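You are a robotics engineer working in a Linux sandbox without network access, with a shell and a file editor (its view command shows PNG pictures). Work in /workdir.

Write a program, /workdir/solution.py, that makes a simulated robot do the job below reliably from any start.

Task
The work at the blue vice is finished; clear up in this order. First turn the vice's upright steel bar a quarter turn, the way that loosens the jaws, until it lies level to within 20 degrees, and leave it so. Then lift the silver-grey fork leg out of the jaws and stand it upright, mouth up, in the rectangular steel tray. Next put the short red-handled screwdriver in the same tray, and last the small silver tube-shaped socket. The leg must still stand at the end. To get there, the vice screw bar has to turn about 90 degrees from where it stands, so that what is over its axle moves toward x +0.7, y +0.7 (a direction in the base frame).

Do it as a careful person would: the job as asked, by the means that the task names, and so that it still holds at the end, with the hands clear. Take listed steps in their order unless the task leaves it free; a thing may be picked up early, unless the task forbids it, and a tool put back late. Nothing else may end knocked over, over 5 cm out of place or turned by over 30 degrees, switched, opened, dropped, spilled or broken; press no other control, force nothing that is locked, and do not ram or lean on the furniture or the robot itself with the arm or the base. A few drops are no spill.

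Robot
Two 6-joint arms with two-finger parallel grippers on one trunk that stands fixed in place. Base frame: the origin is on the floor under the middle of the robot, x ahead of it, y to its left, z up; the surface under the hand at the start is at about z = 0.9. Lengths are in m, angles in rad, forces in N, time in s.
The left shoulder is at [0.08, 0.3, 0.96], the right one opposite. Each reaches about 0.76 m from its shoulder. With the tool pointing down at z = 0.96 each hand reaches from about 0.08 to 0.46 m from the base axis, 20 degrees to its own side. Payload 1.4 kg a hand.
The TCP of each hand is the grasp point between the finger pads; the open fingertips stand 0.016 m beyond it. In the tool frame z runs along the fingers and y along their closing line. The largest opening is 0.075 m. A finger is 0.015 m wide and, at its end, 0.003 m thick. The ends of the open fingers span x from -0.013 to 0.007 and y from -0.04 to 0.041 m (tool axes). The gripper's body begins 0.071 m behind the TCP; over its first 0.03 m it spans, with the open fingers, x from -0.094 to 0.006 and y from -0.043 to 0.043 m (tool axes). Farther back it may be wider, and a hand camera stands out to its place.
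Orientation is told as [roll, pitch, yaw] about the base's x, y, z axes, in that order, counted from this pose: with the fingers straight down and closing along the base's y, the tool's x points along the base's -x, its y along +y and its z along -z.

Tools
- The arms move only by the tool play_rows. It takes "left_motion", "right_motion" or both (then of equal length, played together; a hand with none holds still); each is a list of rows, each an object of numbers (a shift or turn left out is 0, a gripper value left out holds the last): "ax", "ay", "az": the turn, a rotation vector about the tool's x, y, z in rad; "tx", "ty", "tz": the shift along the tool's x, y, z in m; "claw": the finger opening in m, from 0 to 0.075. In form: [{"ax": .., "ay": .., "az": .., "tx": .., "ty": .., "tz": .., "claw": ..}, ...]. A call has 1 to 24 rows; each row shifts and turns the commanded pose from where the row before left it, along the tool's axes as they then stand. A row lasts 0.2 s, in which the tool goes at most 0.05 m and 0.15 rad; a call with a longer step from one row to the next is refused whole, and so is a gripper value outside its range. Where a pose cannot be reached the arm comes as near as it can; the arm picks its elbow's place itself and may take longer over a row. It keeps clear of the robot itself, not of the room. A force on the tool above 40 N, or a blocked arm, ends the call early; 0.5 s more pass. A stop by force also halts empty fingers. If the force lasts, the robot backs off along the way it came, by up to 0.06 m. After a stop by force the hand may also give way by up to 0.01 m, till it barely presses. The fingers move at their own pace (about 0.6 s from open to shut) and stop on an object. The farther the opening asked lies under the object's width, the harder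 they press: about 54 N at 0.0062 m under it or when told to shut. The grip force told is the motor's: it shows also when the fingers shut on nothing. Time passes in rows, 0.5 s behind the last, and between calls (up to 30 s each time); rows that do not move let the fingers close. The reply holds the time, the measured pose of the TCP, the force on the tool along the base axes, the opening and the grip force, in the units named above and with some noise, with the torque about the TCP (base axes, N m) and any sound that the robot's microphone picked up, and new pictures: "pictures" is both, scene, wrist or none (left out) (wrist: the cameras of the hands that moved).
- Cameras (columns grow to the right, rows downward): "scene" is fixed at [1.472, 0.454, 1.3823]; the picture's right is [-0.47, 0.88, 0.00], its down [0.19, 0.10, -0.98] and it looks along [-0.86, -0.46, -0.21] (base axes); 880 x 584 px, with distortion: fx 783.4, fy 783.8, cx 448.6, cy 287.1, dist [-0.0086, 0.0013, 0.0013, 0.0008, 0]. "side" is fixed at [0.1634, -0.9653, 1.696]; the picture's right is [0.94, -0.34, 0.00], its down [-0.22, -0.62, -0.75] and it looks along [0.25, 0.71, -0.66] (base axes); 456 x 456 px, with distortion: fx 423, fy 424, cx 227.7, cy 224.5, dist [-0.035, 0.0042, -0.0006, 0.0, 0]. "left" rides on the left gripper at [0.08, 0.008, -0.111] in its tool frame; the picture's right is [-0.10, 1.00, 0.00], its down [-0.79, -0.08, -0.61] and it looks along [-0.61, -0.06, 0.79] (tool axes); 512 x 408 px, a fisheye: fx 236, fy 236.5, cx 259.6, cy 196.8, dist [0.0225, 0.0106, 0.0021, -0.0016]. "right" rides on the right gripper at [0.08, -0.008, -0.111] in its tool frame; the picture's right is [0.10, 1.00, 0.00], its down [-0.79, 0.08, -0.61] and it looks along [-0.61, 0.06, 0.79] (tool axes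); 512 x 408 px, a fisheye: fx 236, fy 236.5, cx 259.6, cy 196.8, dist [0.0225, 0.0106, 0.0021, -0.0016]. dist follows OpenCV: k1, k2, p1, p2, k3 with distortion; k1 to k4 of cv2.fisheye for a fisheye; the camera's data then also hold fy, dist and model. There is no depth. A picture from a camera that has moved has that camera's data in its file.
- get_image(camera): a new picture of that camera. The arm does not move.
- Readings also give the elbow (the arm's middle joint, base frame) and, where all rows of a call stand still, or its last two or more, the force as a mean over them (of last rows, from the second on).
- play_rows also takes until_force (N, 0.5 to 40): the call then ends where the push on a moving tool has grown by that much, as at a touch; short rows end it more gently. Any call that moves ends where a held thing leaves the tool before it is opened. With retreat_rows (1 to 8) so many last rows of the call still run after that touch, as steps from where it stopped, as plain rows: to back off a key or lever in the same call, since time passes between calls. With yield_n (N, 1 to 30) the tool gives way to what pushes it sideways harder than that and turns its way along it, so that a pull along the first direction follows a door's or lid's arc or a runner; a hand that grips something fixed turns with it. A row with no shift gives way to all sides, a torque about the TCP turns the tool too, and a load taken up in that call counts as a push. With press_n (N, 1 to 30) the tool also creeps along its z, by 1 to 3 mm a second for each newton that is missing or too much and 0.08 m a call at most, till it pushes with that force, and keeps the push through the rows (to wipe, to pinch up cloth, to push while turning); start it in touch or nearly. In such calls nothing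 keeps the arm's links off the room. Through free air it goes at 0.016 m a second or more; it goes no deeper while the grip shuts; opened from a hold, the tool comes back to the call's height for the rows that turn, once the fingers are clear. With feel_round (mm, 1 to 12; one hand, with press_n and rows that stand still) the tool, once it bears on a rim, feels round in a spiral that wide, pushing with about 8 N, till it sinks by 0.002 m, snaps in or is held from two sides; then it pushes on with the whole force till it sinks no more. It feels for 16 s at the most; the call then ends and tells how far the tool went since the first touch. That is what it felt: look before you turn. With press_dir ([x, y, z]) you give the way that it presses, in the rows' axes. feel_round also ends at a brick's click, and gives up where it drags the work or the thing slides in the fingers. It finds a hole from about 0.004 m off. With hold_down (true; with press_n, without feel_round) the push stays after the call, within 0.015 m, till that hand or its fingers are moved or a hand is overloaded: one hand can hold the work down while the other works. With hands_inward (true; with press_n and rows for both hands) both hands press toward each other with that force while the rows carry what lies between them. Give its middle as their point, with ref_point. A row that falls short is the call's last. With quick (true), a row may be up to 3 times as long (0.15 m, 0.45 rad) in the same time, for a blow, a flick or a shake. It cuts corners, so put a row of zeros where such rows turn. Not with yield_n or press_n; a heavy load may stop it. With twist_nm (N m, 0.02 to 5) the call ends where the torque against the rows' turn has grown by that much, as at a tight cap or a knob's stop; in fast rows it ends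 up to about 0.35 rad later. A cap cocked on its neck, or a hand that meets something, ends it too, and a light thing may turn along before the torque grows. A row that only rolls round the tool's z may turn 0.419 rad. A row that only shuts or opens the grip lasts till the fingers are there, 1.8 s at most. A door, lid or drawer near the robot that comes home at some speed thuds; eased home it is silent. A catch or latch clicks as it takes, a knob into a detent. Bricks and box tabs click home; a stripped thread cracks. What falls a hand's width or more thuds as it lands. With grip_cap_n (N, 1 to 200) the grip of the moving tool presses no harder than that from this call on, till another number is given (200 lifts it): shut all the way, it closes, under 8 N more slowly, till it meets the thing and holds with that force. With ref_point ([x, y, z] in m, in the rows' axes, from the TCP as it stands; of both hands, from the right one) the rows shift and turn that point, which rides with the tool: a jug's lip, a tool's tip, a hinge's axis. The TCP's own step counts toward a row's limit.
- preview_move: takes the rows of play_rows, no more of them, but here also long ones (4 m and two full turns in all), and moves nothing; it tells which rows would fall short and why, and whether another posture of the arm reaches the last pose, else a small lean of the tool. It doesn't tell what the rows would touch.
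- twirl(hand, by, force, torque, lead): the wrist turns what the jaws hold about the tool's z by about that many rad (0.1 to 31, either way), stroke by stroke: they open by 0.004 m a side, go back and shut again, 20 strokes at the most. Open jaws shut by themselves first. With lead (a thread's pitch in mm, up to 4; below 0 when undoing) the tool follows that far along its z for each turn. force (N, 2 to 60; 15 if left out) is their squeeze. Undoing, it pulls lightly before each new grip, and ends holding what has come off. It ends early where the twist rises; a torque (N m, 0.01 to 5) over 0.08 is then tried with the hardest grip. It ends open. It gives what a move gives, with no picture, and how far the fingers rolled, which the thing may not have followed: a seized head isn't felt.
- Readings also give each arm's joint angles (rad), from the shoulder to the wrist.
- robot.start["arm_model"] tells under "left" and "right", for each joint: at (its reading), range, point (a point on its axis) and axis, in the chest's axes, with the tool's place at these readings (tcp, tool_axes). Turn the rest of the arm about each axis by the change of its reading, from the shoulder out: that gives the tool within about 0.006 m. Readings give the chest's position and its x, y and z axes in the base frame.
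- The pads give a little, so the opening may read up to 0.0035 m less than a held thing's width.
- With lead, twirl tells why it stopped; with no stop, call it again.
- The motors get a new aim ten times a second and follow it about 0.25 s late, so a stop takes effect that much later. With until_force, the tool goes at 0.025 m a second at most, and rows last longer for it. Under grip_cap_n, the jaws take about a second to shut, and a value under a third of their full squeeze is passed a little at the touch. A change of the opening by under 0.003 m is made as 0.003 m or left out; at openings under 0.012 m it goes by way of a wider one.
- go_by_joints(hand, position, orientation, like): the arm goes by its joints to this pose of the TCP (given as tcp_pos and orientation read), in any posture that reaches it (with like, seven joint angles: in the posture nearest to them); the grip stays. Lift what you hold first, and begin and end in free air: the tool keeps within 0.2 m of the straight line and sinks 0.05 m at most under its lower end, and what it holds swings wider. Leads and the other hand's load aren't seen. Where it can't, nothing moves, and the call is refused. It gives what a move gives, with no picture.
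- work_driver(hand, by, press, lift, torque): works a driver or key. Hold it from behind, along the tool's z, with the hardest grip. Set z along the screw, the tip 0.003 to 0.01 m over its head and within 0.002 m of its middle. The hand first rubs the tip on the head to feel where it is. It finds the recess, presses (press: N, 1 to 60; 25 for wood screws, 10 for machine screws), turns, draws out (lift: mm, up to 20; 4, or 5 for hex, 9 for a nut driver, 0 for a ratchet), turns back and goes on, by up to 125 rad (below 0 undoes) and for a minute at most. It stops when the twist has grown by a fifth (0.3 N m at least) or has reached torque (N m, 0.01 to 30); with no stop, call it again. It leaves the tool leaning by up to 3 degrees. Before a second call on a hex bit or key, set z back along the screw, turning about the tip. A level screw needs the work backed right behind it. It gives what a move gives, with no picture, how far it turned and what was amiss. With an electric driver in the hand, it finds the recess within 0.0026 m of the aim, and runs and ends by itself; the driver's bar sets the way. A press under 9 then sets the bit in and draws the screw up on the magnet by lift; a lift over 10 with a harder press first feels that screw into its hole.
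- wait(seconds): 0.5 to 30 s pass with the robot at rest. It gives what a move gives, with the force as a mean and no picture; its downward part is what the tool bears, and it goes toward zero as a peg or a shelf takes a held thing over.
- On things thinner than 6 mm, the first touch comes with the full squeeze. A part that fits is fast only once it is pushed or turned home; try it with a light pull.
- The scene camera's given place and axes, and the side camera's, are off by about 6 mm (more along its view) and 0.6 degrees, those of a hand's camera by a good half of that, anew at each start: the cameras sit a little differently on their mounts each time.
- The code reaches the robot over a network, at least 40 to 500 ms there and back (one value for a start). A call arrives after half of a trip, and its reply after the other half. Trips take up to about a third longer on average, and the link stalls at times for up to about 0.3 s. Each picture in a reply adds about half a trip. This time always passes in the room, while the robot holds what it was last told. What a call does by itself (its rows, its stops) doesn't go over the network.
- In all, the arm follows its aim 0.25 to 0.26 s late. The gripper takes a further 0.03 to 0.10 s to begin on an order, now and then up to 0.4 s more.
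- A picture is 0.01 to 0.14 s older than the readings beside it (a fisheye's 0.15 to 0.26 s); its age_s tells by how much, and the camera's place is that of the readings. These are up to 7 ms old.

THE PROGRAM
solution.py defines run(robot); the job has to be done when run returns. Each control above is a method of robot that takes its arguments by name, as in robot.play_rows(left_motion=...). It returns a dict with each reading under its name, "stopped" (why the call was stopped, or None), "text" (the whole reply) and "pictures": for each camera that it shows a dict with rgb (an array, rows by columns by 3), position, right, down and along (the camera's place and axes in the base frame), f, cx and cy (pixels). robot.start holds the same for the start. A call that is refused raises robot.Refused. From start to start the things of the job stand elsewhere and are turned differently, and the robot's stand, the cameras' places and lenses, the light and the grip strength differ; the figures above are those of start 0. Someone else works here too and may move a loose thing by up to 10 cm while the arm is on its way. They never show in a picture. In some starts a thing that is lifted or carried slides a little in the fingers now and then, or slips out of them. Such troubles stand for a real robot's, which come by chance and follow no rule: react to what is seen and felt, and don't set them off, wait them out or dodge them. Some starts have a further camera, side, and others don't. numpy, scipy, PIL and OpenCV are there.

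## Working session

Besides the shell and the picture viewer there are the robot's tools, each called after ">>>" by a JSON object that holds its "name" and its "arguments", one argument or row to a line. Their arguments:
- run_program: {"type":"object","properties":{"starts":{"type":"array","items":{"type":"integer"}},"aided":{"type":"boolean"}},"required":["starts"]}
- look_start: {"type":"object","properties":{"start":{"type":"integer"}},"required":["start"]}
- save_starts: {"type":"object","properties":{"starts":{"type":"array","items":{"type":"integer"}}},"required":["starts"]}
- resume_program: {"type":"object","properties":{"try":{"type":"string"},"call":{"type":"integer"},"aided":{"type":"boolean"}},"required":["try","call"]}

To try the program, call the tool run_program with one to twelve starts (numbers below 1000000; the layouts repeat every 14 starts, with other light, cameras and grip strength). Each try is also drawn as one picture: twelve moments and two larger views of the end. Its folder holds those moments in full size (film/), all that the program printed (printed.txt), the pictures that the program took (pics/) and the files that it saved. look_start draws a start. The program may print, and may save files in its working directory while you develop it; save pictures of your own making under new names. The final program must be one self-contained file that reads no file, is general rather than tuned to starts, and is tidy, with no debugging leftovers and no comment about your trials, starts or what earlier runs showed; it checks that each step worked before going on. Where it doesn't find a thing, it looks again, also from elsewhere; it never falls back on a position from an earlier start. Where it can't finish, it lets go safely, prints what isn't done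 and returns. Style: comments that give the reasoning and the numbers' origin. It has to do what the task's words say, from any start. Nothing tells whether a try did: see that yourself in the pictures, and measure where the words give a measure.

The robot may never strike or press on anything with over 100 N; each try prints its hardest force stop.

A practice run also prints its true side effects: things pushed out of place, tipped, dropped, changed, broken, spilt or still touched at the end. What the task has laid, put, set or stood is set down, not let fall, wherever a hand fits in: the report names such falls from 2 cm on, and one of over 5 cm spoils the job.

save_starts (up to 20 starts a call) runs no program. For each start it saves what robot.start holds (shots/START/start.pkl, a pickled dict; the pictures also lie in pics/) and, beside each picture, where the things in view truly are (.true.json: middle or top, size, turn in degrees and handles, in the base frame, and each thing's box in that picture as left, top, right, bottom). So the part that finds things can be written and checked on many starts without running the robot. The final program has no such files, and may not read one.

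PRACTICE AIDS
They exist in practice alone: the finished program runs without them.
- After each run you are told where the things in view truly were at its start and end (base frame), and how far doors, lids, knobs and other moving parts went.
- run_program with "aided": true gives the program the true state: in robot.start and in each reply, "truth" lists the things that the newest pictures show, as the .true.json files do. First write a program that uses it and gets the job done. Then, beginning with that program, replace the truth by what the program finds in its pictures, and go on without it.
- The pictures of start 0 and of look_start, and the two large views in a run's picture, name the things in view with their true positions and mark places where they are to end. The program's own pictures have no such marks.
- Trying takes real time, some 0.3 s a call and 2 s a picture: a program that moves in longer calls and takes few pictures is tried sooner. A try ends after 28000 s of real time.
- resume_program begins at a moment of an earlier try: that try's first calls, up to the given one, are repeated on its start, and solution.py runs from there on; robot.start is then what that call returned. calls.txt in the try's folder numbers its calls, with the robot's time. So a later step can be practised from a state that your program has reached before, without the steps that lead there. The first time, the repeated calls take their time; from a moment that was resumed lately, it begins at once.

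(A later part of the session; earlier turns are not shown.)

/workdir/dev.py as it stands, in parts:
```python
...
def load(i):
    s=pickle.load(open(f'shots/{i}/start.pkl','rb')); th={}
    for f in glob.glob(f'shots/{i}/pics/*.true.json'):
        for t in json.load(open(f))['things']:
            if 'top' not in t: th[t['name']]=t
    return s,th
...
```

```bash
cd /workdir && cat src/b_vision.py src/c_arm.py
```

```text
# --------------------------------------------------------------------------------------- vision

def sample(image, pixels):
    """The image's values at sub-pixel places (cv2.remap wants them as a narrow 2-D block)."""
    flat = np.asarray(pixels, np.float32).reshape(-1, 2)
    block = np.resize(flat, (len(flat) // 256 + 1, 256, 2))
    values = cv2.remap(image, block[..., 0], block[..., 1], cv2.INTER_LINEAR,
                       borderMode=cv2.BORDER_REPLICATE)
    return values.reshape((-1,) + image.shape[2:])[:len(flat)].reshape(pixels.shape[:-1] + image.shape[2:])


CUES = ("blue", "grey", "red", "dark")


class Picture:
    """One camera picture with its lens and its colour cues."""

    def __init__(self, camera, data):
        self.camera = camera
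        axes = np.array([data["right"], data["down"], data["along"]], float).T
        self.told_pose = Pose(data["position"], Rotation.from_matrix(axes).as_matrix())
        self.focal = np.array([data["f"], data.get("fy", data["f"])])
        self.centre = np.array([data["cx"], data["cy"]])
        self.dist = np.array(data.get("dist", np.zeros(5)), float)
        self.fisheye = data.get("model") == "fisheye"
        self.rgb = cv2.GaussianBlur(np.asarray(data["rgb"], np.float32), (0, 0), 0.5)
        # Ratios of colours don't depend on the light; the 12 keeps grain in the dark harmless.
        # log(blue / red) is about -0.35 on the bench's wood, 0 on steel and over 0.6 on the vice.
        red, green, blue = np.log(cv2.GaussianBlur(self.rgb, (0, 0), 0.6) + 12).transpose(2, 0, 1)
        self.cues = np.dstack([np.clip((blue - red - 0.3) / 0.35, 0, 1),
                               np.clip((blue - red) / 0.35, -2, 0.6),
                               np.clip((red - green - 0.35) / 0.4, 0, 1),
                               -(red + green + blue) / 3])

    def project(self, points):
        """Pixels of points given in the camera's frame."""
        k = self.dist
        if self.fisheye:
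            radius = norm(points[..., :2]) + 1e-12
            angle = np.arctan2(radius, points[..., 2])
            bent = angle * np.polyval(np.r_[k[3::-1], 1], angle ** 2)
            return points[..., :2] * (bent / radius)[..., None] * self.focal + self.centre
        x, y = np.moveaxis(np.clip(points[..., :2] / np.maximum(points[..., 2:], 1e-6), -1.2, 1.2), -1, 0)
        r2 = x * x + y * y
        gain = 1 + r2 * (k[0] + r2 * (k[1] + r2 * k[4]))
        return np.stack([x * gain + 2 * k[2] * x * y + k[3] * (r2 + 2 * x * x),
                         y * gain + 2 * k[3] * x * y + k[2] * (r2 + 2 * y * y)], -1) * self.focal + self.centre

    def ray(self, pixel):
        """Direction of a pixel in the camera's frame: the projection, undone by iteration."""
        ideal = (np.asarray(pixel, float) - self.centre) / self.focal
        for _ in range(6):
            r = norm(ideal)
            ray = np.r_[ideal * np.sinc(r / np.pi), np.cos(r)] if self.fisheye else np.r_[ideal, 1]
            ideal = ideal + (pixel - self.project(ray)) / self.focal
        return unit(ray)

    def contains(self, pixels):
        inside = ((pixels > 4) & (pixels < np.array(self.rgb.shape[1::-1]) - 5)).all(-1)
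        if self.fisheye:  # its image circle ends 65 degrees off the axis
            inside &= norm((pixels - self.centre) / self.focal) < 1.135
        return inside

    def blobs(self, cue):
        """Middle pixel and area of each patch of that colour, the largest first."""
        mask = (self.cues[..., CUES.index(cue)] > 0.5).astype(np.uint8)
        mask = cv2.morphologyEx(mask, cv2.MORPH_CLOSE, np.ones((5, 5), np.uint8))
        _, _, stats, middles = cv2.connectedComponentsWithStats(mask)
        return sorted(zip(middles[1:], stats[1:, cv2.CC_STAT_AREA]), key=lambda blob: -blob[1])


class EdgeFit:
    """The twist that lays a shape's outline on the edges of a picture.

    prior is the twist's covariance and hidden tells which points of the room the camera can't see.
    share is the part of the visible outline that found its edge, count the number of those points.
    """

    def __init__(self, picture, camera, shape, pose, prior, hidden):
        self.picture, self.camera, self.shape, self.pose = picture, camera, shape, pose
        self.prior, self.hidden = prior, hidden
        self.twist, self.covariance = np.zeros(6), prior
        self.share, self.count, self.visible = 0.0, 0, 0
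        # About a hundred points round the thing, but none closer than the blur of the lens.
        scale = picture.focal[0] / norm(pose.outer(shape.middle) - camera.p)
        self.spacing = np.clip(shape.size * scale / 50, 1.5, 5.0)
        self.widest = np.clip(shape.size * scale / 12, 1.5, 6.0)
        self.tolerance = np.clip(0.001 * scale, 1.0, 2.0)  # px; the models are good to 1 mm
        if self.trace(2 * self.spacing):
            self.search()
            for radius in (min(self.widest + 1, 4), min(self.widest + 1, 3), 2.5, 2):
                self.share, self.count = 0.0, 0
                if self.trace(self.spacing):
                    self.refine(max(radius, 1.5 * self.tolerance))

    def pixels(self, twist, points):
        return self.picture.project((self.camera.inverse() @ self.pose.nudged(twist)).outer(points))

    def trace(self, spacing):
        """Work out the visible outline at the present twist; False if there is next to none."""
        pose = self.pose.nudged(self.twist)
        eye = pose.inner(self.camera.p)
        points, normals, inside, outside = self.shape.outline(eye, spacing / self.picture.focal[0])
        keep = self.picture.contains(self.pixels(self.twist, points)) & ~self.hidden(pose.outer(points))
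        self.visible = keep.sum()
        if self.visible < 8:
            return False
        self.points, normals, inside, outside = points[keep], normals[keep], inside[keep], outside[keep]
        self.at = self.pixels(self.twist, self.points)
        self.across = unit(self.pixels(self.twist, self.points + 1e-4 * normals) - self.at)
        # The cue that should fall off across each edge; all zero where only a contrast is expected.
        self.expect = (inside[:, None] == CUES) * 1.0
        self.expect[outside == "blue"] = [-1, 0, 0, 0]
        return True

    def evidence(self, step):
        """How well the step of the cues from inside to outside agrees with the expected one."""
        return np.where(self.expect.any(1), np.clip((step * self.expect).sum(-1), -1, 1),
                        np.minimum(np.abs(step).sum(-1), 0.5))

    def search(self):
        """Try random twists from the prior, then ever closer to the best ones on ever finer edges."""
        rng = np.random.default_rng(0)
        root = np.linalg.cholesky(self.prior)
        best, spread = np.zeros((1, 6)), 1.0
        for scale, tries in zip(np.geomspace(self.widest, 1.2, 5), (1200, 500, 400, 300, 300)):
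            draws = best[rng.integers(len(best), size=tries)] + spread * rng.normal(size=(tries, 6))
            draws[:len(best)] = best
            twists = draws @ root.T
            turned = self.points @ (Rotation.from_rotvec(twists[:, 3:]).as_matrix() @ self.pose.R).transpose(0, 2, 1)
            at = self.picture.project(self.camera.inner(turned + self.pose.p + twists[:, None, :3]))
            cues = cv2.GaussianBlur(self.picture.cues, (0, 0), 0.6 * scale)
            step = sample(cues, at - scale * self.across) - sample(cues, at + scale * self.across)
            score = (self.evidence(step) * self.picture.contains(at)).sum(1) - 0.2 * (draws ** 2).sum(1)
            best, spread = draws[np.argsort(-score)[:12]], spread * 0.45
        self.twist = root @ best[0]

    def find_edges(self, radius):
        """The best edge within radius px across each outline point, and how clear it is (0 to 1)."""
        offsets = np.arange(-round(2 * radius) - 4, round(2 * radius) + 5) / 2
        line = self.at[:, None] + offsets[:, None] * self.across[:, None]
        along = self.across[:, None, ::-1] * [-1.2, 1.2]
        rgb, cues = (np.mean([sample(image, line + k * along) for k in (-1, 0, 1)], axis=0)
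                     for image in (self.picture.rgb, self.picture.cues))
        contrast = 2 * norm(rgb[:, 6:-2] - rgb[:, 2:-6]) / (rgb[:, 6:-2] + rgb[:, 2:-6] + 60).mean(2)
        agrees = self.evidence((cues[:, :-8] - cues[:, 8:]).swapaxes(0, 1)).T
        agrees = np.where(self.expect.any(1)[:, None], np.clip(agrees / 0.35, 0, 1.3), 0.8)
        offsets = offsets[5:-5]
        before, here, after = contrast[:, :-2], contrast[:, 1:-1], contrast[:, 2:]
        clear = ((here >= before) & (here > after)) * np.minimum(here / 0.25, 1) * agrees[:, 1:-1]
        pick = np.arange(len(clear)), (clear * np.exp(-(offsets / radius) ** 2)).argmax(1)
        peak = 0.25 * (before - after)[pick] / np.minimum((before - 2 * here + after)[pick], -1e-6)
        found = self.at + (offsets[pick[1]] + np.clip(peak, -0.5, 0.5))[:, None] * self.across
        return found, np.minimum(clear[pick], 1) * (clear[pick] > 0.3)

    def refine(self, radius):
        """Least squares on the distances to the found edges, with outliers weighted down."""
        found, clear = self.find_edges(radius)

        def misses(twist):
            return ((self.pixels(twist, self.points) - found) * self.across).sum(1)

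        stiffness = np.linalg.inv(self.prior)
        for _ in range(4):
            miss = misses(self.twist)
            slopes = np.array([misses(self.twist + 1e-5 * e) - miss for e in np.eye(6)]) / 1e-5
            # An edge is good to half the tolerance, but neighbours err alike, so it counts as 1.5.
            weights = clear / (1 + (miss / (0.3 * radius)) ** 2) / (1.5 * self.tolerance) ** 2
            self.covariance = np.linalg.inv((slopes * weights) @ slopes.T + stiffness)
            self.twist = self.twist - self.covariance @ (slopes @ (weights * miss) + stiffness @ self.twist)
        self.agreeing = (clear > 0) & (np.abs(misses(self.twist)) < self.tolerance)
        self.count = self.agreeing.sum()
        self.share = self.count / self.visible


# ----------------------------------------------------------------------------------- kinematics

JOINTS = [0, 1, 3, 4, 5, 6]  # the third of the seven told joints is fixed


class Chain:
    """One arm's kinematics, from robot.start["arm_model"]."""

    def __init__(self, start, side):
        model = start["arm_model"][side]
        chest = Pose(start["chest position"], Rotation.from_matrix(np.transpose(start["chest axes"])).as_matrix())
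        self.zero = np.array(model["at"])[JOINTS]
        self.low, self.high = np.array(model["range"])[JOINTS].T
        self.points = chest.outer(np.array(model["point"])[JOINTS])
        self.axes = unit(np.array(model["axis"])[JOINTS] @ chest.R.T)
        self.tool = chest @ Pose(model["tcp"], Rotation.from_matrix(np.transpose(model["tool_axes"])).as_matrix())

    def forward(self, q):
        """The tool's pose, a point on each joint's axis, and the tool's twist per joint angle."""
        p, R = np.zeros(3), np.eye(3)
        points, axes = np.empty((6, 3)), np.empty((6, 3))
        for i in range(6):
            points[i], axes[i] = p + R @ self.points[i], R @ self.axes[i]
            R = R @ turn(self.axes[i] * (q[i] - self.zero[i]))
            p = points[i] - R @ self.points[i]
        tool = Pose(p, R) @ self.tool
        return tool, points, np.c_[np.cross(axes, tool.p - points), axes].T

    def solve(self, pose, q, offsets, margin=0.04):
        """Joint readings near q that give this pose, margin rad inside their ranges, or None."""
        scale = np.array([1, 1, 1, 0.2, 0.2, 0.2])  # a rad weighs as much as the hand is long
        for _ in range(40):
            tool, _, slopes = self.forward(q + offsets)
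            miss, slopes = tool.twist_to(pose) * scale, slopes * scale[:, None]
            if norm(miss) < 2e-4:
                return q
            step = np.linalg.solve(slopes.T @ slopes + 1e-4 * np.eye(6), slopes.T @ miss)
            q = np.clip(q + step * min(1, 0.4 / np.abs(step).max()), self.low + margin, self.high - margin)
        return None

    def balls(self, q, opening):
        """Centres and radii of balls that cover fingers, palm, wrist, camera and both links."""
        tool, points, _ = self.forward(q)
        hand = hand_balls(opening)
        links = np.r_[np.linspace(points[1], points[2], 6), np.linspace(points[2], points[3], 7)]
        return np.r_[tool.outer(hand[:, :3]), links], np.r_[hand[:, 3], np.full(len(links), 0.045)]


# (x, y, z, radius) in the tool's frame, from the gripper's data; a finger's y counts from its pad.
FINGER_BALLS = [(-0.001, 0.002, 0.009, 0.009), (-0.003, 0.003, -0.004, 0.011), (-0.007, 0.005, -0.020, 0.015),
                (-0.012, 0.012, -0.043, 0.022), (-0.040, 0.012, -0.048, 0.022), (-0.070, 0.012, -0.055, 0.020)]
HAND_BALLS = ([(x, y, -0.080, 0.025) for x in (-0.016, -0.072) for y in (-0.028, 0, 0.028)]
              + [(-0.044, 0, -0.120, 0.034), (-0.044, 0, -0.166, 0.040), (-0.100, 0, -0.166, 0.040),
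                 (-0.044, 0, -0.205, 0.042), (0.030, 0, -0.122, 0.010), (0.058, 0, -0.122, 0.010),
                 (0.090, 0, -0.122, 0.020)])


def hand_balls(opening):
    return np.array([(x, s * (opening / 2 + y), z, r) for s in (-1, 1) for x, y, z, r in FINGER_BALLS] + HAND_BALLS)


# --------------------------------------------------------------------------------------- belief

def spread(shift, angle):
    """Standard deviations of a twist; each of the two may be one number or three."""
    return np.r_[np.broadcast_to(shift, 3), np.broadcast_to(angle, 3)]


class Belief:
    """One Kalman filter over the errors of all frames: hands, cameras and things.

    A frame rides on a parent (or on the room) at a nominal pose, which its six errors correct.
    A hand's nominal pose comes from its joint readings, corrected by the joints' offsets.
    """

    # Wrist joints are read some 2 degrees off, the big ones under 1, and the arm's foot 7 mm.
    ARM_ERRORS = np.r_[np.array([0.8, 0.8, 0.8, 2.2, 2.2, 2.2]) * DEG, [0.008] * 3]
    # What is left over changes with the posture.
    POSTURE_ERROR = spread(0.0025, 0.35 * DEG)
    # A fit's own bias: the solid models are simpler than the things.
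    FIT_ERROR = spread(0.0006, 0.12 * DEG)

    def __init__(self):
        self.x, self.P = np.zeros(0), np.zeros((0, 0))
        self.slots, self.frames, self.arms = {}, {}, {}

    def __getitem__(self, name):
        return self.x[self.slots[name]]

    def snapshot(self):
        return self.x.copy(), self.P.copy(), dict(self.slots), dict(self.frames)

    def restore(self, snapshot):
        self.x, self.P, self.slots, self.frames = (part.copy() for part in snapshot)

    def forget(self, name, sigma):
        """Start these errors afresh at zero, unrelated to all others."""
        if name not in self.slots:
            self.slots[name] = slice(len(self.x), len(self.x) + len(sigma))
            self.x, self.P = np.pad(self.x, (0, len(sigma))), np.pad(self.P, (0, len(sigma)))
        self.fade(name, 0.0, sigma)

    def fade(self, name, kept, sigma):
        """Keep only a part of these errors; the rest is drawn anew."""
        slot = self.slots[name]
        self.x[slot] *= kept
        self.P[slot] *= kept
        self.P[:, slot] *= kept
        self.loosen(name, sigma * np.sqrt(1 - kept ** 2))

    def loosen(self, name, sigma):
        self.P[self.slots[name], self.slots[name]] += np.diag(np.square(sigma))

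    def add_arm(self, arm):
        self.arms[arm.side] = arm
        self.forget(arm.side + " arm", self.ARM_ERRORS)
        self.forget(arm.side, self.POSTURE_ERROR)

    def place(self, name, pose, sigma, parent=None):
        self.frames[name] = parent, pose
        self.forget(name, sigma)

    def pose(self, name):
        if name in self.arms:
            return self.arms[name].true_pose(self.arms[name].q)
        parent, nominal = self.frames[name]
        return self.pose(parent) @ nominal.nudged(self[name]) if parent else nominal.nudged(self[name])

    def slopes(self, name, point):
        """The twist of a frame about a point, per unit of each error."""
        slopes = np.zeros((6, len(self.x)))
        slopes[:, self.slots[name]] = np.eye(6)
        parent = None if name in self.arms else self.frames[name][0]
        if name in self.arms:
            arm = self.arms[name]
            slopes[:, self.slots[name + " arm"]] = np.c_[arm.chain.forward(arm.q)[2], np.eye(6, 3)]
        elif parent:
            slopes = np.kron(np.eye(2), self.pose(parent).R) @ slopes
        slopes = lever(point - self.pose(name).p) @ slopes
        return slopes + self.slopes(parent, point) if parent else slopes

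    def relative(self, name, camera):
        """Slopes and covariance of the twist of a frame as a camera sees it."""
        point = self.pose(name).p
        slopes = self.slopes(name, point) - self.slopes(camera, point)
        return slopes, slopes @ self.P @ slopes.T + np.diag(self.FIT_ERROR ** 2)

    def update(self, name, camera, fit):
        """Share a fit's twist out among all the errors that could have caused it."""
        slopes, prior = self.relative(name, camera)
        gain = self.P @ slopes.T @ np.linalg.inv(prior)
        self.x += gain @ fit.twist
        self.P -= gain @ (prior - fit.covariance) @ gain.T
```

```bash
cd /workdir && cat src/d_sight.py dbg.py show.sh
```

```text
# ------------------------------------------------------------------------------- finding things

SHAPES = {"vice": VICE, "bar": BAR, "leg": LEG, "tray": TRAY, "screwdriver": DRIVER, "socket": SOCKET}
REST_HEIGHT = {"screwdriver": 0.012, "socket": 0.016}  # of their middles
# A fit is trusted when this share of the visible outline, and this many points, lie on edges.
TRUSTED = {"vice": (0.55, 30), "bar": (0.45, 14), "leg": (0.55, 20), "tray": (0.6, 35),
           "screwdriver": (0.55, 20), "socket": (0.5, 20)}
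BAR_PLAY = spread((0.0015, 0.0003, 0.0003), (6 * DEG, 0.001, 0.001))  # it screws out 1.5 mm as it turns


def beyond_rim(points):
    """How far points in the tray's frame lie outside its outline, seen from above (inside: < 0)."""
    corner = np.abs(points[..., :2]) - (TRAY_RIM - TRAY_CORNER)
    return norm(np.maximum(corner, 0)) + np.minimum(corner.max(-1), 0) - TRAY_CORNER


def on_bench(shift, yaw):
    """Standard deviations of a thing that rests on the level bench."""
    return spread((shift, shift, 0.0007), (0.15 * DEG, 0.15 * DEG, yaw))


def votes(fits):
    """How strongly the pictures speak for a place (> 0); clutter alone gives a share of some 0.4."""
    return sum((fit.share - 0.4) * np.sqrt(fit.visible) for fit in fits if fit.visible >= 15)


class Sight:
    """Takes pictures and feeds what they show into the belief."""

    def __init__(self, robot, belief):
        self.robot, self.belief = robot, belief
        self.fixed = [camera for camera in ("scene", "side") if camera in robot.start["pictures"]]

    def take(self, camera):
        if camera in self.fixed:
            reply = self.robot.get_image(camera=camera)
        else:
            reply = self.belief.arms[camera].rest(pictures="wrist")
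        return self.register(Picture(camera, reply["pictures"][camera]))

    def register(self, picture):
        """Give the picture's camera its frame, with the mounting errors that the robot's data tell."""
        name, arm = picture.camera + " camera", self.belief.arms.get(picture.camera)
        if name not in self.belief.frames:
            self.belief.forget(name, spread(0.0035, 0.45 * DEG) if arm else spread(0.007, 0.6 * DEG))
        if arm:
            self.belief.frames[name] = arm.side, arm.chain.forward(arm.q)[0].inverse() @ picture.told_pose
        else:
            self.belief.frames[name] = None, picture.told_pose
        return picture

    def camera(self, picture):
        return self.belief.pose(picture.camera + " camera")

    def hidden(self, picture, points, name):
        """Which points lie behind an arm or a large thing, other than the one that is looked at."""
        eye = self.camera(picture).p
        reach, rays = norm(points - eye), unit(points - eye)
        hidden = np.zeros(len(points), bool)
        for arm in self.belief.arms.values():
            for centre, radius in zip(*arm.balls(arm.q)):
                if norm(centre - eye) > radius + 0.025:  # the others are the camera itself
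                    along = rays @ (centre - eye)
                    hidden |= (along > 0) & (along < reach) & (norm(centre - eye) ** 2 - along ** 2 < radius ** 2)
        for other in {"vice", "leg", "tray"} & set(self.belief.frames) - {name}:
            shape, pose = SHAPES[other], self.belief.pose(other)
            aside = norm(np.cross(rays, pose.outer(shape.middle) - eye))
            near = np.flatnonzero((aside < shape.size / 2) & ~hidden)
            if other == "tray":  # it is open at the top
                near = near[beyond_rim(pose.inner(points[near])) > 0]
            hidden[near] = shape.cast(pose.inner(eye), (points[near] - eye) @ pose.R).min(0) < 0.99
        return hidden

    def fit(self, picture, name):
        prior = self.belief.relative(name, picture.camera + " camera")[1]
        fit = EdgeFit(picture, self.camera(picture), SHAPES[name], self.belief.pose(name), prior,
                      lambda points: self.hidden(picture, points, name))
        share, count = TRUSTED[name]
        # 30 is far beyond chance for a chi-square of six degrees of freedom.
        fit.trusted = fit.share >= share and fit.count >= count and fit.twist @ np.linalg.solve(prior, fit.twist) < 30
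        return fit

    def track(self, picture, name):
        """Fit a thing where it is believed to be, and learn from the fit if it can be trusted."""
        fit = self.fit(picture, name)
        if fit.trusted:
            self.belief.update(name, picture.camera + " camera", fit)
        return fit

    def calibrate(self, picture):
        """Fix a hand camera's mount by its own open fingers, if they stand out from what is behind."""
        side, hand = picture.camera, self.belief.pose(picture.camera)
        fit = EdgeFit(picture, self.camera(picture), FINGERS, hand, self.belief.relative(side, side + " camera")[1],
                      lambda points: hand.inner(points)[:, 2] < -0.03)  # the model's cut is no edge
        if fit.share > 0.7:
            self.belief.update(side, side + " camera", fit)
        return fit.share > 0.7

    def discover(self, pictures, name):
        """Search whole pictures for a thing; if they show it, its old place is forgotten."""
        guesses = {"vice": self.guess_vice, "bar": self.guess_bar, "tray": self.guess_tray,
                   "screwdriver": self.guess_driver, "socket": self.guess_socket}[name]
        before, found = self.belief.snapshot(), []
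        for picture in pictures:
            for guess in list(guesses(picture)):
                self.belief.place(name, *guess)
                if name == "vice":
                    self.furnish_vice()
                fits = [self.track(picture, name)]
                if fits[0].trusted:
                    fits += [self.track(other, name) for other in pictures if other is not picture]
                    found.append((votes(fits), self.belief.snapshot()))
                self.belief.restore(before)
        best, after = max(found, key=lambda entry: entry[0], default=(0, None))
        if best > 0:
            self.belief.restore(after)
        return best > 0

    def resting(self, point, yaw, height):
        """The pose of an origin that lies so high over the bench, or over the tray's floor."""
        return Pose([point[0], point[1], self.floor_at(point) + height], turn([0, 0, yaw]))

    def furnish_vice(self):
        """The bar stands upright on its axle and the leg is clamped about the jaws' middle."""
        self.belief.place("bar", Pose(AXLE), BAR_PLAY, "vice")
        self.belief.place("leg", Pose((SLIDE_TOP + GRIP_HEIGHT) * UP),
                          spread((0.0005, 0.002, 0.001), (0.3 * DEG, 0.1 * DEG, 0.1 * DEG)), "vice")

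    def on_open_bench(self, points):
        """The vice is bolted to the bench's front left corner; the arms reach 0.9 m at the most."""
        local = self.belief.pose("vice").inner(points)
        return (local[..., 0] > 0) & (local[..., 1] < -0.09) & (norm(points[..., :2]) < 0.95)

    def floor_at(self, point):
        """Height of what a thing rests on there: the tray's floor or the bench."""
        return BENCH + FLOOR_HEIGHT * self.in_tray(point)

    def in_tray(self, point):
        """Whether a point is over the tray, inside its 10 mm wide rim."""
        return "tray" in self.belief.frames and beyond_rim(self.belief.pose("tray").inner(point)) < -0.01

    def patches(self, picture, cue, height, areas):
        """Places at this height over the bench of colour patches whose area (m2) is in that range."""
        camera = self.camera(picture)
        for pixel, area in picture.blobs(cue):
            ray = camera.R @ picture.ray(pixel)
            reach = (BENCH + height - camera.p[2]) / min(ray[2], -1e-3)
            point = camera.p + reach * ray
            if areas[0] < area * (reach / picture.focal[0]) ** 2 < areas[1] and norm(point[:2]) < 1.0:
                yield point

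    def guess_vice(self, picture):
        """A large blue patch, with the bar turned anyhow toward the robot."""
        for point in self.patches(picture, "blue", 0.07, (0.004, 0.05)):
            for yaw in np.arange(-80, 81, 20) * DEG:
                origin = point - turn([0, 0, yaw]) @ [0.035, 0, 0]  # most of the blue is behind the jaws
                yield Pose([origin[0], origin[1], BENCH], turn([0, 0, yaw])), on_bench(0.025, 9 * DEG)

    def guess_bar(self, _):
        """The bar at any angle on its axle."""
        for angle in np.arange(0, 180, 15) * DEG:
            yield Pose(AXLE, turn([-angle, 0, 0])), BAR_PLAY, "vice"

    def guess_driver(self, picture):
        """A red patch as large as the handle is from its end or its side, turned any way."""
        for point in self.patches(picture, "red", 0.012, (0.0002, 0.0022)):
            if self.on_open_bench(point):
                for yaw in np.arange(0, 360, 30) * DEG:
                    yield self.resting(point, yaw, REST_HEIGHT["screwdriver"]), on_bench(0.006, 13 * DEG)

    def plan_view(self, picture, name, cell):
        """The picture laid flat at the height of the tray's rim, which is the socket's too.

        Gives the places, how much greyer and darker than the wood they look, and which are seen.
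        """
        vice, camera = self.belief.pose("vice"), self.camera(picture)
        x, y = np.meshgrid(np.arange(-0.06, 0.5, cell), np.arange(-0.95, 0.2, cell), indexing="ij")
        points = vice.outer(np.dstack([x, y, np.full_like(x, RIM_HEIGHT)]))
        pixels = picture.project(camera.inner(points))
        seen = picture.contains(pixels)
        seen[seen] = ~self.hidden(picture, points[seen], name)
        cues = sample(picture.cues, pixels)
        wood = np.percentile(cues[seen, 1], 20) if seen.any() else 0  # the least grey in sight
        return points, cues[..., 1] - np.float32(wood), cues[..., 3], seen.astype(np.float32)

    def guess_tray(self, picture):
        """The places where a grey rectangle of the tray's size stands out best from the wood."""
        cell = 0.006
        points, grey, _, seen = self.plan_view(picture, "tray", cell)
        grey = (np.clip(grey / 0.7, 0, 1) - 0.6) * seen
        grid = np.dstack(np.meshgrid(*[np.arange(-32, 33) * cell] * 2, indexing="ij"))
        peaks = []
        for yaw in np.arange(0, 180, 10) * DEG:
            beyond = beyond_rim(grid @ turn([0, 0, yaw])[:2, :2])
            within, rim, around = beyond < 0, np.abs(beyond + 0.012) < 0.012, np.abs(beyond - 0.012) < 0.012
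            kernel = rim / rim.sum() + 0.5 * within / within.sum() - around / around.sum()
            score = cv2.filter2D(grey, -1, kernel, borderType=cv2.BORDER_CONSTANT)
            peaks.append((score.max(), np.unravel_index(score.argmax(), score.shape), yaw))
        for score, index, yaw in sorted(peaks, reverse=True)[:3]:
            if score > 0.3:
                axes = turn([0, 0, self.belief.pose("vice").yaw + yaw])
                yield Pose([*points[index][:2], BENCH], axes), on_bench(0.012, 5 * DEG)

    def guess_socket(self, picture):
        """Small spots that are greyer or darker than nearly all that lies 2 cm round them."""
        points, grey, dark, seen = self.plan_view(picture, "socket", 0.003)
        spot = cv2.blur(grey + 0.7 * dark, (4, 4))
        ring = [np.roll(spot, np.round([7 * np.cos(a), 7 * np.sin(a)]).astype(int), (0, 1))
                for a in np.arange(12) * 30 * DEG]
        score = (spot - np.sort(ring, axis=0)[-4]) * cv2.erode(seen, np.ones((7, 7), np.uint8))
        score[~self.on_open_bench(points)] = 0
        peaks = np.argwhere((score == cv2.dilate(score, np.ones((9, 9), np.uint8))) & (score > 0.3))
        for index in sorted(map(tuple, peaks), key=lambda index: -score[index])[:5]:
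            yield self.resting(points[index], 0.0, REST_HEIGHT["socket"]), on_bench(0.004, 0.01)


# ---------------------------------------------------------------- development wrapper (not in the final file)
import pickle as _pk, time as _time, traceback as _tb
np.set_printoptions(precision=1, suppress=True, linewidth=200)
_LOG = open('dbg.txt', 'w'); _REC = []; _S = dict(n=0, job=None, truth={})
_TN = {'fork leg': 'leg', 'small steel tray': 'tray', 'red screwdriver': 'screwdriver', '16 mm socket': 'socket', 'vice screw bar': 'bar'}
def _log(*a): print(*a, file=_LOG, flush=True)
def _i(v): return '(%s)' % ','.join('%.0f' % x for x in v)
def _q(r, side): return np.array(r[side + '_joint angles'])[JOINTS]
def _strip(r):
    r = dict(r); r['pictures'] = {c: dict(p, rgb=cv2.imencode('.png', p['rgb'])[1]) for c, p in (r.get('pictures') or {}).items()}; return r
class _Robot:
    def __init__(s, robot): s._r = robot; s.start = robot.start; s.Refused = robot.Refused; _REC.append(('start', {}, _strip(robot.start)))
    def __getattr__(s, name):
        def call(**kw):
            r = getattr(s._r, name)(**kw); _S['n'] += 1; _REC.append((name, kw, _strip(r)))
            if name == 'play_rows':
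                side = 'left' if 'left_motion' in kw else 'right'; rows = kw[side + '_motion']; arm = _S['job'].belief.arms[side]
                rd = Pose(r[side + '_tcp_pos'], Rotation.from_euler('xyz', r[side + '_orientation']).as_matrix() @ TOOL_DOWN); lag = rd.twist_to(arm.aim) - rd.twist_to(rd @ (arm.chain.forward(_q(r, side))[0].inverse() @ arm.aim_for(_q(r, side), arm.load)))
                import sys; f = sys._getframe(2); st = []
                while f and len(st) < 7: st.append(f.f_code.co_name); f = f.f_back
                extra = {k: v for k, v in r.items() if not k.startswith(("left_", "right_", "chest")) and "allow a turn" not in k and k not in ('text', 'time', 'pictures', 'truth', 'stopped')}
                st = [x for x in st if x not in ('follow', 'g', 'run', 'move', '<module>')][:2]
                _log('%3d %s %s n%d' % (_S['n'], side[0], '<'.join(st), len(rows)), 'true', _i(arm.true_pose(np.array(r[side + '_joint angles'])[JOINTS]).p * 1000), 'lag', _i(lag[:3] * 1000), (lag[3:] / DEG).round(1),
                     'w%.1f' % (r[side + '_grip_width'] * 1000), 'el%.2f' % r[side + '_joint angles'][3], 'STOP ' + r['stopped'] if r['stopped'] else '', extra or '')
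            if r.get('pictures') and r.get('truth'):
                o = []
                for t in r['truth']:
                    if t['name'] in _TN and 'top' not in t:
                        v = (t['now'] - 2250,) if 'now' in t else (*[round(1000 * c) for c in t['centre']], t['yaw'], t['tilt'])
                        if _S['truth'].get(t['name']) != v: o.append('%s %s' % (_TN[t['name']], v)); _S['truth'][t['name']] = v
                if o: _log('      TRUTH', '; '.join(o))
            return r
        return call
def _est(job):
    o = []
    for n, off in (('vice', [0, 0, 0]), ('leg', [0, 0, .162 - GRIP_HEIGHT]), ('tray', [0, 0, .016]), ('screwdriver', [.027, 0, 0]), ('socket', [0, 0, 0])):
        if n in job.belief.frames: p = job.where(n); o.append('%s %s y%.0f t%.1f' % (n[:4], _i(p.outer(off) * 1000), p.yaw / DEG, p.lean / DEG))
    if 'bar' in job.belief.frames: o.append('bar %.0f' % (job.bar_angle() / DEG))
    return '; '.join(o)
def _draw(p, fits):
    s = 2 if p.fisheye or p.camera == 'side' else 1.2
    im = cv2.resize((255 * (np.clip(p.rgb[..., ::-1], 0, 255) / 255) ** .8).astype(np.uint8), None, fx=s, fy=s, interpolation=cv2.INTER_CUBIC)
    for f in fits:
        if f.visible >= 8 and hasattr(f, 'agreeing') and len(f.agreeing) == len(f.points):
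            for a, g in zip(f.pixels(f.twist, f.points), f.agreeing):
                cv2.circle(im, tuple((((a + .5) * s - .5) * 16).astype(int)), 16, ((0, 255, 0) if f.trusted else (0, 255, 255)) if g else (0, 0, 255), -1, cv2.LINE_AA, 4)
    return im[::-1, ::-1] if p.fisheye else im
def _wrap(cls, name, after):
    f = getattr(cls, name)
    def g(self, *a, **k):
        r = f(self, *a, **k); after(self, r, *a, **k); return r
    g.__name__ = name; setattr(cls, name, g)
def _after_look(job, r, *a, **k):
    for p in r[0]:
        fs = [(n, f) for n, l in r[1].items() for f in l if f.picture is p]
        _log('      look', p.camera, ' | '.join('%s%s %.2f/%d d%.1f' % (n[:4], '' if f.trusted else '*', f.share, f.visible, norm(f.twist[:3]) * 1000) for n, f in fs if f.visible >= 8))
        cv2.imwrite('v%03d_%s.jpg' % (_S['n'], p.camera), _draw(p, [f for _, f in fs]))
    _log('      EST', _est(job))
_wrap(Job, 'look', _after_look)
_wrap(Sight, 'discover', lambda s, r, pics, name, *a: _log('      discover', name, [p.camera for p in pics], r, _est(_S['job'])))
_init = Job.__init__
def _init2(self, robot): _S['job'] = self; _init(self, robot)
Job.__init__ = _init2
_run = run
def run(robot):
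    t0 = _time.process_time()
    try: _run(_Robot(robot))
    except Exception: _log(_tb.format_exc()); print(_tb.format_exc()[-600:])
    _log('END cpu %.0f' % (_time.process_time() - t0), _est(_S['job'])); _pk.dump(_REC, open('rec.pkl', 'wb'))
#!/bin/bash
# show.sh RUN_GLOB FROM TO [l] : condensed log
for d in /workdir/runs/$1*; do echo "== $d"; awk -v a=${2:-0} -v b=${3:-9999} -v l=${4:-n} '{ if ($1 ~ /^[0-9]+$/) n=$1; if (n>=a && n<=b) { if ($1=="look" && l=="n") next; if ($3 ~ /^rest<take/) next; print } }' $d/dbg.txt | cut -c1-210; done
```

```bash
cd /workdir && ls runs; ls runs/010*/ | head -80; ./show.sh 010 20 45 l
```

```text
002_start1
003_start0
003_start1
003_start12
003_start3
003_start6
003_start9
004_start9
005_start1
006_start1
007_start1
008_start1
008_start4
008_start6
009_start11
009_start9
010_start12
calls.txt
dbg.txt
film
film.png
pics
printed.txt
rec.pkl
solution.py
v008_left.jpg
v008_right.jpg
v008_scene.jpg
v008_side.jpg
v010_left.jpg
v023_left.jpg
v023_right.jpg
v023_scene.jpg
v023_side.jpg
v026_left.jpg
v028_left.jpg
v039_left.jpg
v039_right.jpg
v039_scene.jpg
v039_side.jpg
v045_left.jpg
v045_right.jpg
v045_scene.jpg
v045_side.jpg
v080_left.jpg
v080_right.jpg
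v080_scene.jpg
v080_side.jpg
v085_left.jpg
v085_right.jpg
v085_scene.jpg
v085_side.jpg
v090_left.jpg
v090_right.jpg
v090_scene.jpg
v090_side.jpg
v096_left.jpg
v096_right.jpg
v096_scene.jpg
v096_side.jpg
v102_left.jpg
v102_right.jpg
v102_scene.jpg
v102_side.jpg
== /workdir/runs/010_start12
      look scene vice 0.59/192 d0.8 | bar* 0.14/63 d0.3 | leg 0.86/142 d1.8 | tray 1.00/109 d0.5 | scre 0.89/73 d0.3 | sock 0.80/70 d0.2
      look side vice 0.86/185 d0.4 | bar* 0.43/42 d0.2 | leg 0.78/81 d0.9 | tray 1.00/121 d0.6 | scre 0.95/61 d0.3 | sock 0.74/43 d0.3
      look left vice 0.68/139 d1.2 | bar* 0.11/76 d0.2 | leg 0.75/56 d0.9 | tray 0.92/66 d0.9 | scre 0.89/35 d0.8 | sock* 0.67/27 d0.7
      look right vice 0.80/157 d0.3 | bar* 0.20/61 d0.3 | leg 0.93/104 d0.6 | tray 0.90/84 d0.8 | scre 0.81/69 d0.3 | sock 0.65/46 d0.4
      EST vice (537,271,900) y-0 t0.1; leg (537,272,1123) y-0 t0.1; tray (707,-39,916) y-174 t0.1; scre (672,-274,912) y107 t0.0; sock (654,-402,916) y0 t0.0; bar 0
      discover bar ['scene', 'side', 'left', 'right'] True vice (537,271,900) y-0 t0.1; leg (536,272,1123) y-0 t0.1; tray (707,-39,916) y-174 t0.1; scre (672,-274,912) y107 t0.0; sock (654,-402,916) y0 t0.0; ba
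 24 r travel<watch n6 true (238,-229,1098) lag (-1,0,2) [0.1 0.1 0.2] w74.9 el1.79  
 25 l travel<stand_leg n10 true (449,277,1214) lag (1,0,-2) [0.1 0.  0. ] w74.9 el2.04  
      look left leg 0.87/102 d3.1
      EST vice (537,271,900) y-0 t0.1; leg (537,272,1123) y-0 t0.1; tray (707,-39,916) y-174 t0.1; scre (672,-274,912) y107 t0.0; sock (654,-402,916) y0 t0.0; bar 87
 27 l stand_leg<_run_code n7 true (497,275,1206) lag (3,-1,6) [-0.2 -1.  -0.2] w74.9 el1.93  
      look left leg 0.86/128 d1.0
      EST vice (537,271,900) y-0 t0.1; leg (537,272,1123) y-0 t0.1; tray (707,-39,916) y-174 t0.1; scre (672,-274,912) y107 t0.0; sock (654,-402,916) y0 t0.0; bar 87
 29 l stand_leg<_run_code n13 true (534,273,1207) lag (6,-1,5) [-0.3 -1.1 -0.3] w74.9 el1.81  
 30 l settle<stand_leg n3 true (535,272,1207) lag (12,-2,9) [-0.2 -3.  -0.6] w74.5 el1.79  
 31 l settle<stand_leg n3 true (536,273,1208) lag (16,-3,13) [-0.  -4.6 -1.1] w74.5 el1.79  
 32 l settle<stand_leg n3 true (536,273,1209) lag (20,-4,16) [ 0.1 -6.3 -1.7] w74.5 el1.78  
 33 l grip<stand_leg n1 true (539,273,1209) lag (17,-4,15) [ 0.3 -5.7 -1.7] w36.3 el1.78  
 34 l stand_leg<_run_code n24 true (536,274,1218) lag (-7,0,81) [ -0.5 -14.8  -0.4] w36.3 el1.40  
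      TRUTH leg (540, 271, 1126, 0.0, 5)
      TRUTH leg (544, 270, 1155, -1.0, 6)
      TRUTH leg (548, 270, 1166, -1.0, 5)
      TRUTH leg (548, 270, 1167, -1.0, 5)
      TRUTH leg (547, 270, 1167, -1.0, 5)
      look scene vice 0.58/193 d0.5 | bar 0.87/62 d0.2 | leg* 0.39/163 d15.0 | tray 0.99/109 d0.3 | scre 0.89/73 d0.2 | sock 0.80/70 d0.2
      look side vice 0.84/182 d0.2 | bar 0.76/45 d0.1 | leg* 0.28/83 d0.8 | tray 1.00/121 d0.4 | scre 0.95/61 d0.2 | sock 0.77/43 d0.2
      look left leg* 0.46/96 d0.4
      look right vice 0.79/99 d3.5 | bar 0.86/43 d0.7 | tray 0.98/86 d3.4 | scre 0.80/66 d0.5 | sock 0.68/47 d0.4
      EST vice (537,271,900) y-0 t0.1; leg (532,271,1172) y0 t6.6; tray (707,-39,916) y-174 t0.1; scre (672,-274,912) y107 t0.0; sock (654,-402,916) y-0 t0.0; bar 87
 40 l stand_leg<_run_code n24 true (642,59,1230) lag (1,-3,5) [-0.8 -1.2 -0.2] w36.3 el0.86  
 41 l stand_leg<_run_code n4 true (662,37,1208) lag (2,-4,5) [-0.6 -0.9 -0.2] w36.3 el0.74  
      TRUTH leg (670, 30, 1115, -23.0, 2)
      TRUTH leg (670, 30, 1116, -23.0, 2)
      look scene vice 0.56/236 d0.4 | bar 0.89/62 d0.1 | leg 0.71/125 d18.0 | tray 1.00/100 d0.3 | sock 0.87/46 d0.3
      look side vice 0.66/70 d0.3 | bar 0.88/42 d0.1 | leg 0.60/78 d0.8 | tray 1.00/114 d0.3 | scre 0.95/62 d0.1 | sock 0.77/43 d0.2
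      look left vice* 0.07/87 d3.6 | leg* 0.25/92 d2.4
      look right vice 0.70/123 d0.7 | bar 0.88/42 d0.6 | leg 0.66/89 d6.6 | tray 0.95/79 d0.5 | scre 0.79/67 d0.4 | sock 0.68/47 d0.3
      EST vice (537,271,900) y-0 t0.1; leg (675,32,1116) y-20 t1.4; tray (707,-39,916) y-174 t0.1; scre (672,-274,912) y107 t0.0; sock (654,-402,916) y-0 t0.0; bar 87
```

View /workdir/runs/010_start12/v039_scene.jpg

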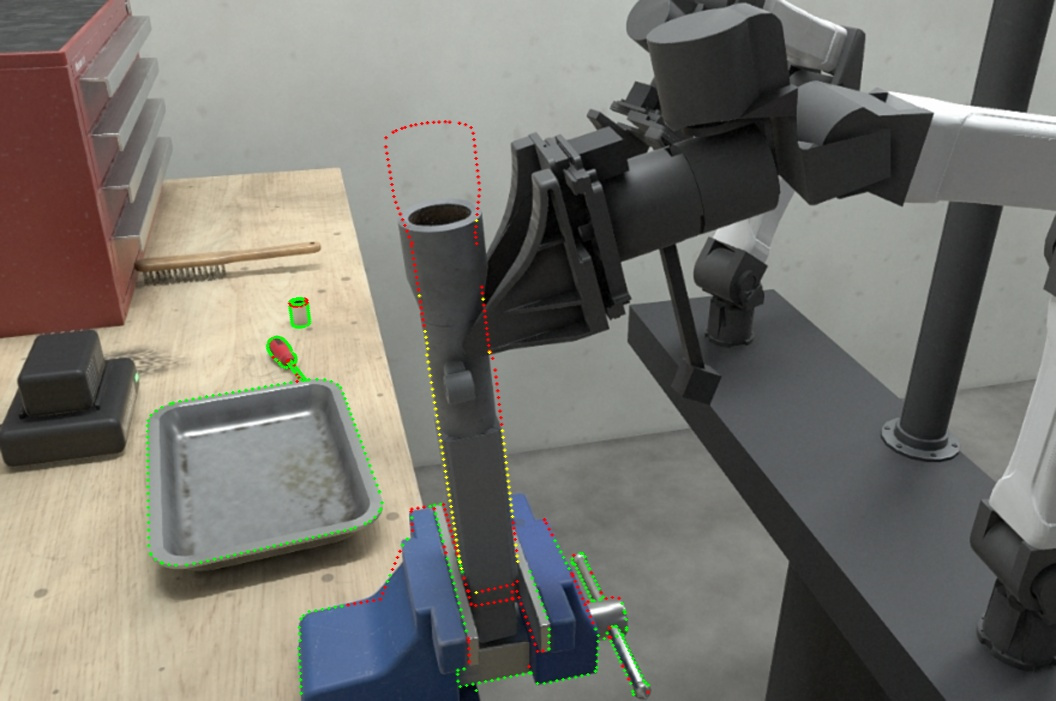

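View /workdir/runs/010_start12/v039_left.jpg

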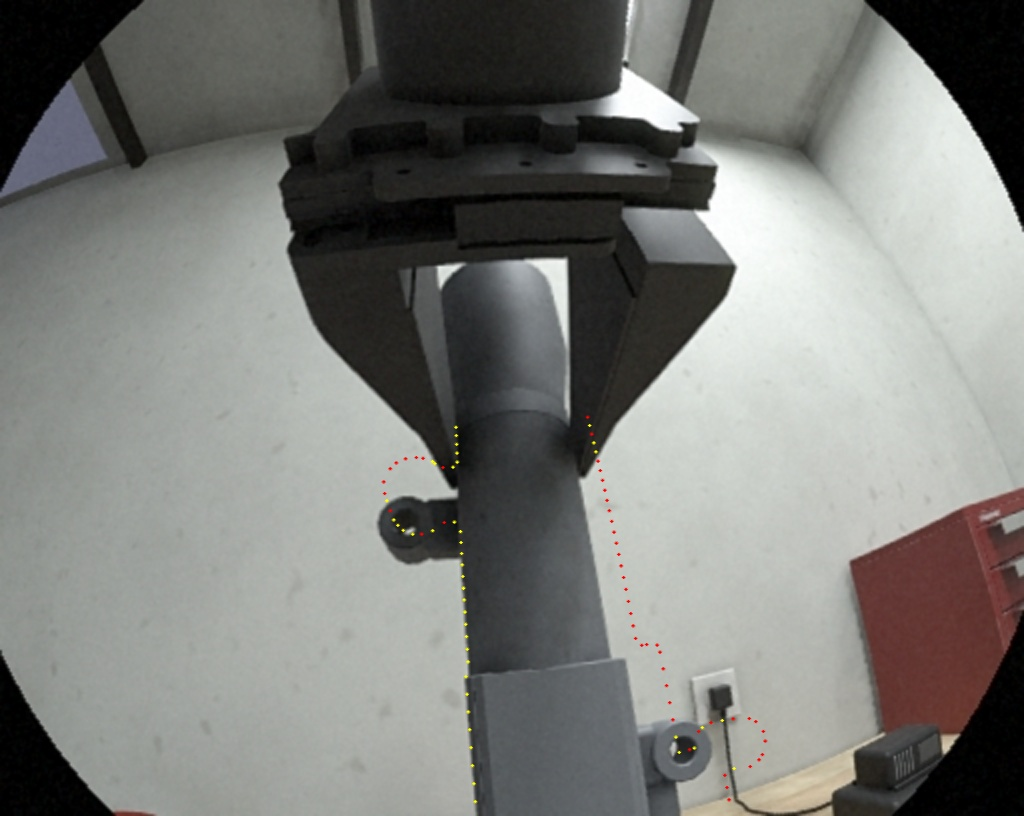

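```bash
cd /workdir && python - <<'E'
import pickle,numpy as np
np.set_printoptions(precision=3,suppress=True,linewidth=200)
R=pickle.load(open('runs/010_start12/rec.pkl','rb'))
for i in range(25,37):
    n,kw,r=R[i]
    if 'left_force' in r: print(i,n,len(kw.get('left_motion',[])),r['left_tcp_pos'],r['left_orientation'],r['left_force'],r['left_moment'],r['left_grip_width'],r['left_finger_force'])
print(R[30][2]['text'][:1500])
E
cat runs/010_start12/printed.txt | head; ls runs/010_start12/film
```

```text
25 play_rows 10 [0.451, 0.275, 1.1989] [-0.712, -1.522, 0.674] [2.2, 0.4, 3.2] [-0.06, 0.1, -0.06] 0.0749 0.0
26 play_rows 1 [0.4512, 0.2752, 1.1984] [-0.71, -1.52, 0.674] [0.5, 0.0, 2.7] [-0.02, 0.08, 0.02] 0.0749 0.1
27 play_rows 7 [0.501, 0.2714, 1.1912] [-0.534, -1.506, 0.498] [-3.7, -0.2, -2.3] [0.02, 0.08, 0.02] 0.0749 0.0
28 play_rows 1 [0.501, 0.2714, 1.1913] [-0.536, -1.506, 0.499] [-3.3, 0.4, -1.8] [-0.02, 0.12, 0.01] 0.0749 0.2
29 play_rows 13 [0.5371, 0.2697, 1.1939] [-0.511, -1.505, 0.478] [-8.8, -0.4, -3.3] [0.02, -0.15, 0.12] 0.0749 0.1
30 play_rows 3 [0.538, 0.2688, 1.1942] [-0.513, -1.49, 0.48] [-13.1, 0.6, -3.2] [-0.02, -0.11, 0.31] 0.0745 0.1
31 play_rows 3 [0.539, 0.2697, 1.1943] [-0.539, -1.492, 0.51] [-15.7, -0.2, -1.7] [0.01, 0.08, 0.48] 0.0745 0.0
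32 play_rows 3 [0.5396, 0.2697, 1.1947] [-0.541, -1.494, 0.513] [-18.2, -1.9, -0.4] [-0.02, 0.17, 0.56] 0.0745 0.0
33 play_rows 1 [0.5424, 0.2695, 1.196] [-0.654, -1.501, 0.627] [-16.8, 0.2, 0.2] [-0.09, 0.18, 0.39] 0.0363 57.8
34 play_rows 24 [0.5372, 0.2704, 1.2056] [-0.126, -1.269, 0.11] [-8.2, 0.7, -20.9] [-0.03, -0.17, 0.15] 0.0363 57.9
time: 77.3
left_tcp_pos: [0.538, 0.2688, 1.1942]
left_orientation: [-0.513, -1.49, 0.48]
left_force: [-13.1, 0.6, -3.2]
left_moment: [-0.02, -0.11, 0.31]
left_grip_width: 0.0745
left_finger_force: 0.1
left_joint angles: [0.075, -0.106, 0.0, 1.789, -0.042, 1.611, 0.042]
left_elbow: [0.0519, 0.301, 1.2229]
right_tcp_pos: [0.2297, -0.2282, 1.0982]
right_orientation: [0.031, -0.59, 0.38]
right_force: [-0.4, -0.7, -1.5]
right_moment: [-0.01, -0.07, 0.05]
right_grip_width: 0.0749
right_finger_force: 0.1
right_joint angles: [0.367, -0.571, 0.0, 1.792, 1.33, 1.531, -0.01]
right_elbow: [-0.0539, -0.344, 1.1819]
left joints allow a turn about the tool's z of: [2.094, -1.92]
chest position: [-0.0003, 0.0001, 0.9601]
chest axes: [[1.0, 0.0, 0.0004], [0.0, 1.0, 0.0], [-0.0004, 0.0, 1.0]]
00_0s.png
01_31s.png
02_43s.png
03_65s.png
04_87s.png
05_100s.png
06_112s.png
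07_137s.png
08_164s.png
09_186s.png
10_198s.png
11_217s.png
```

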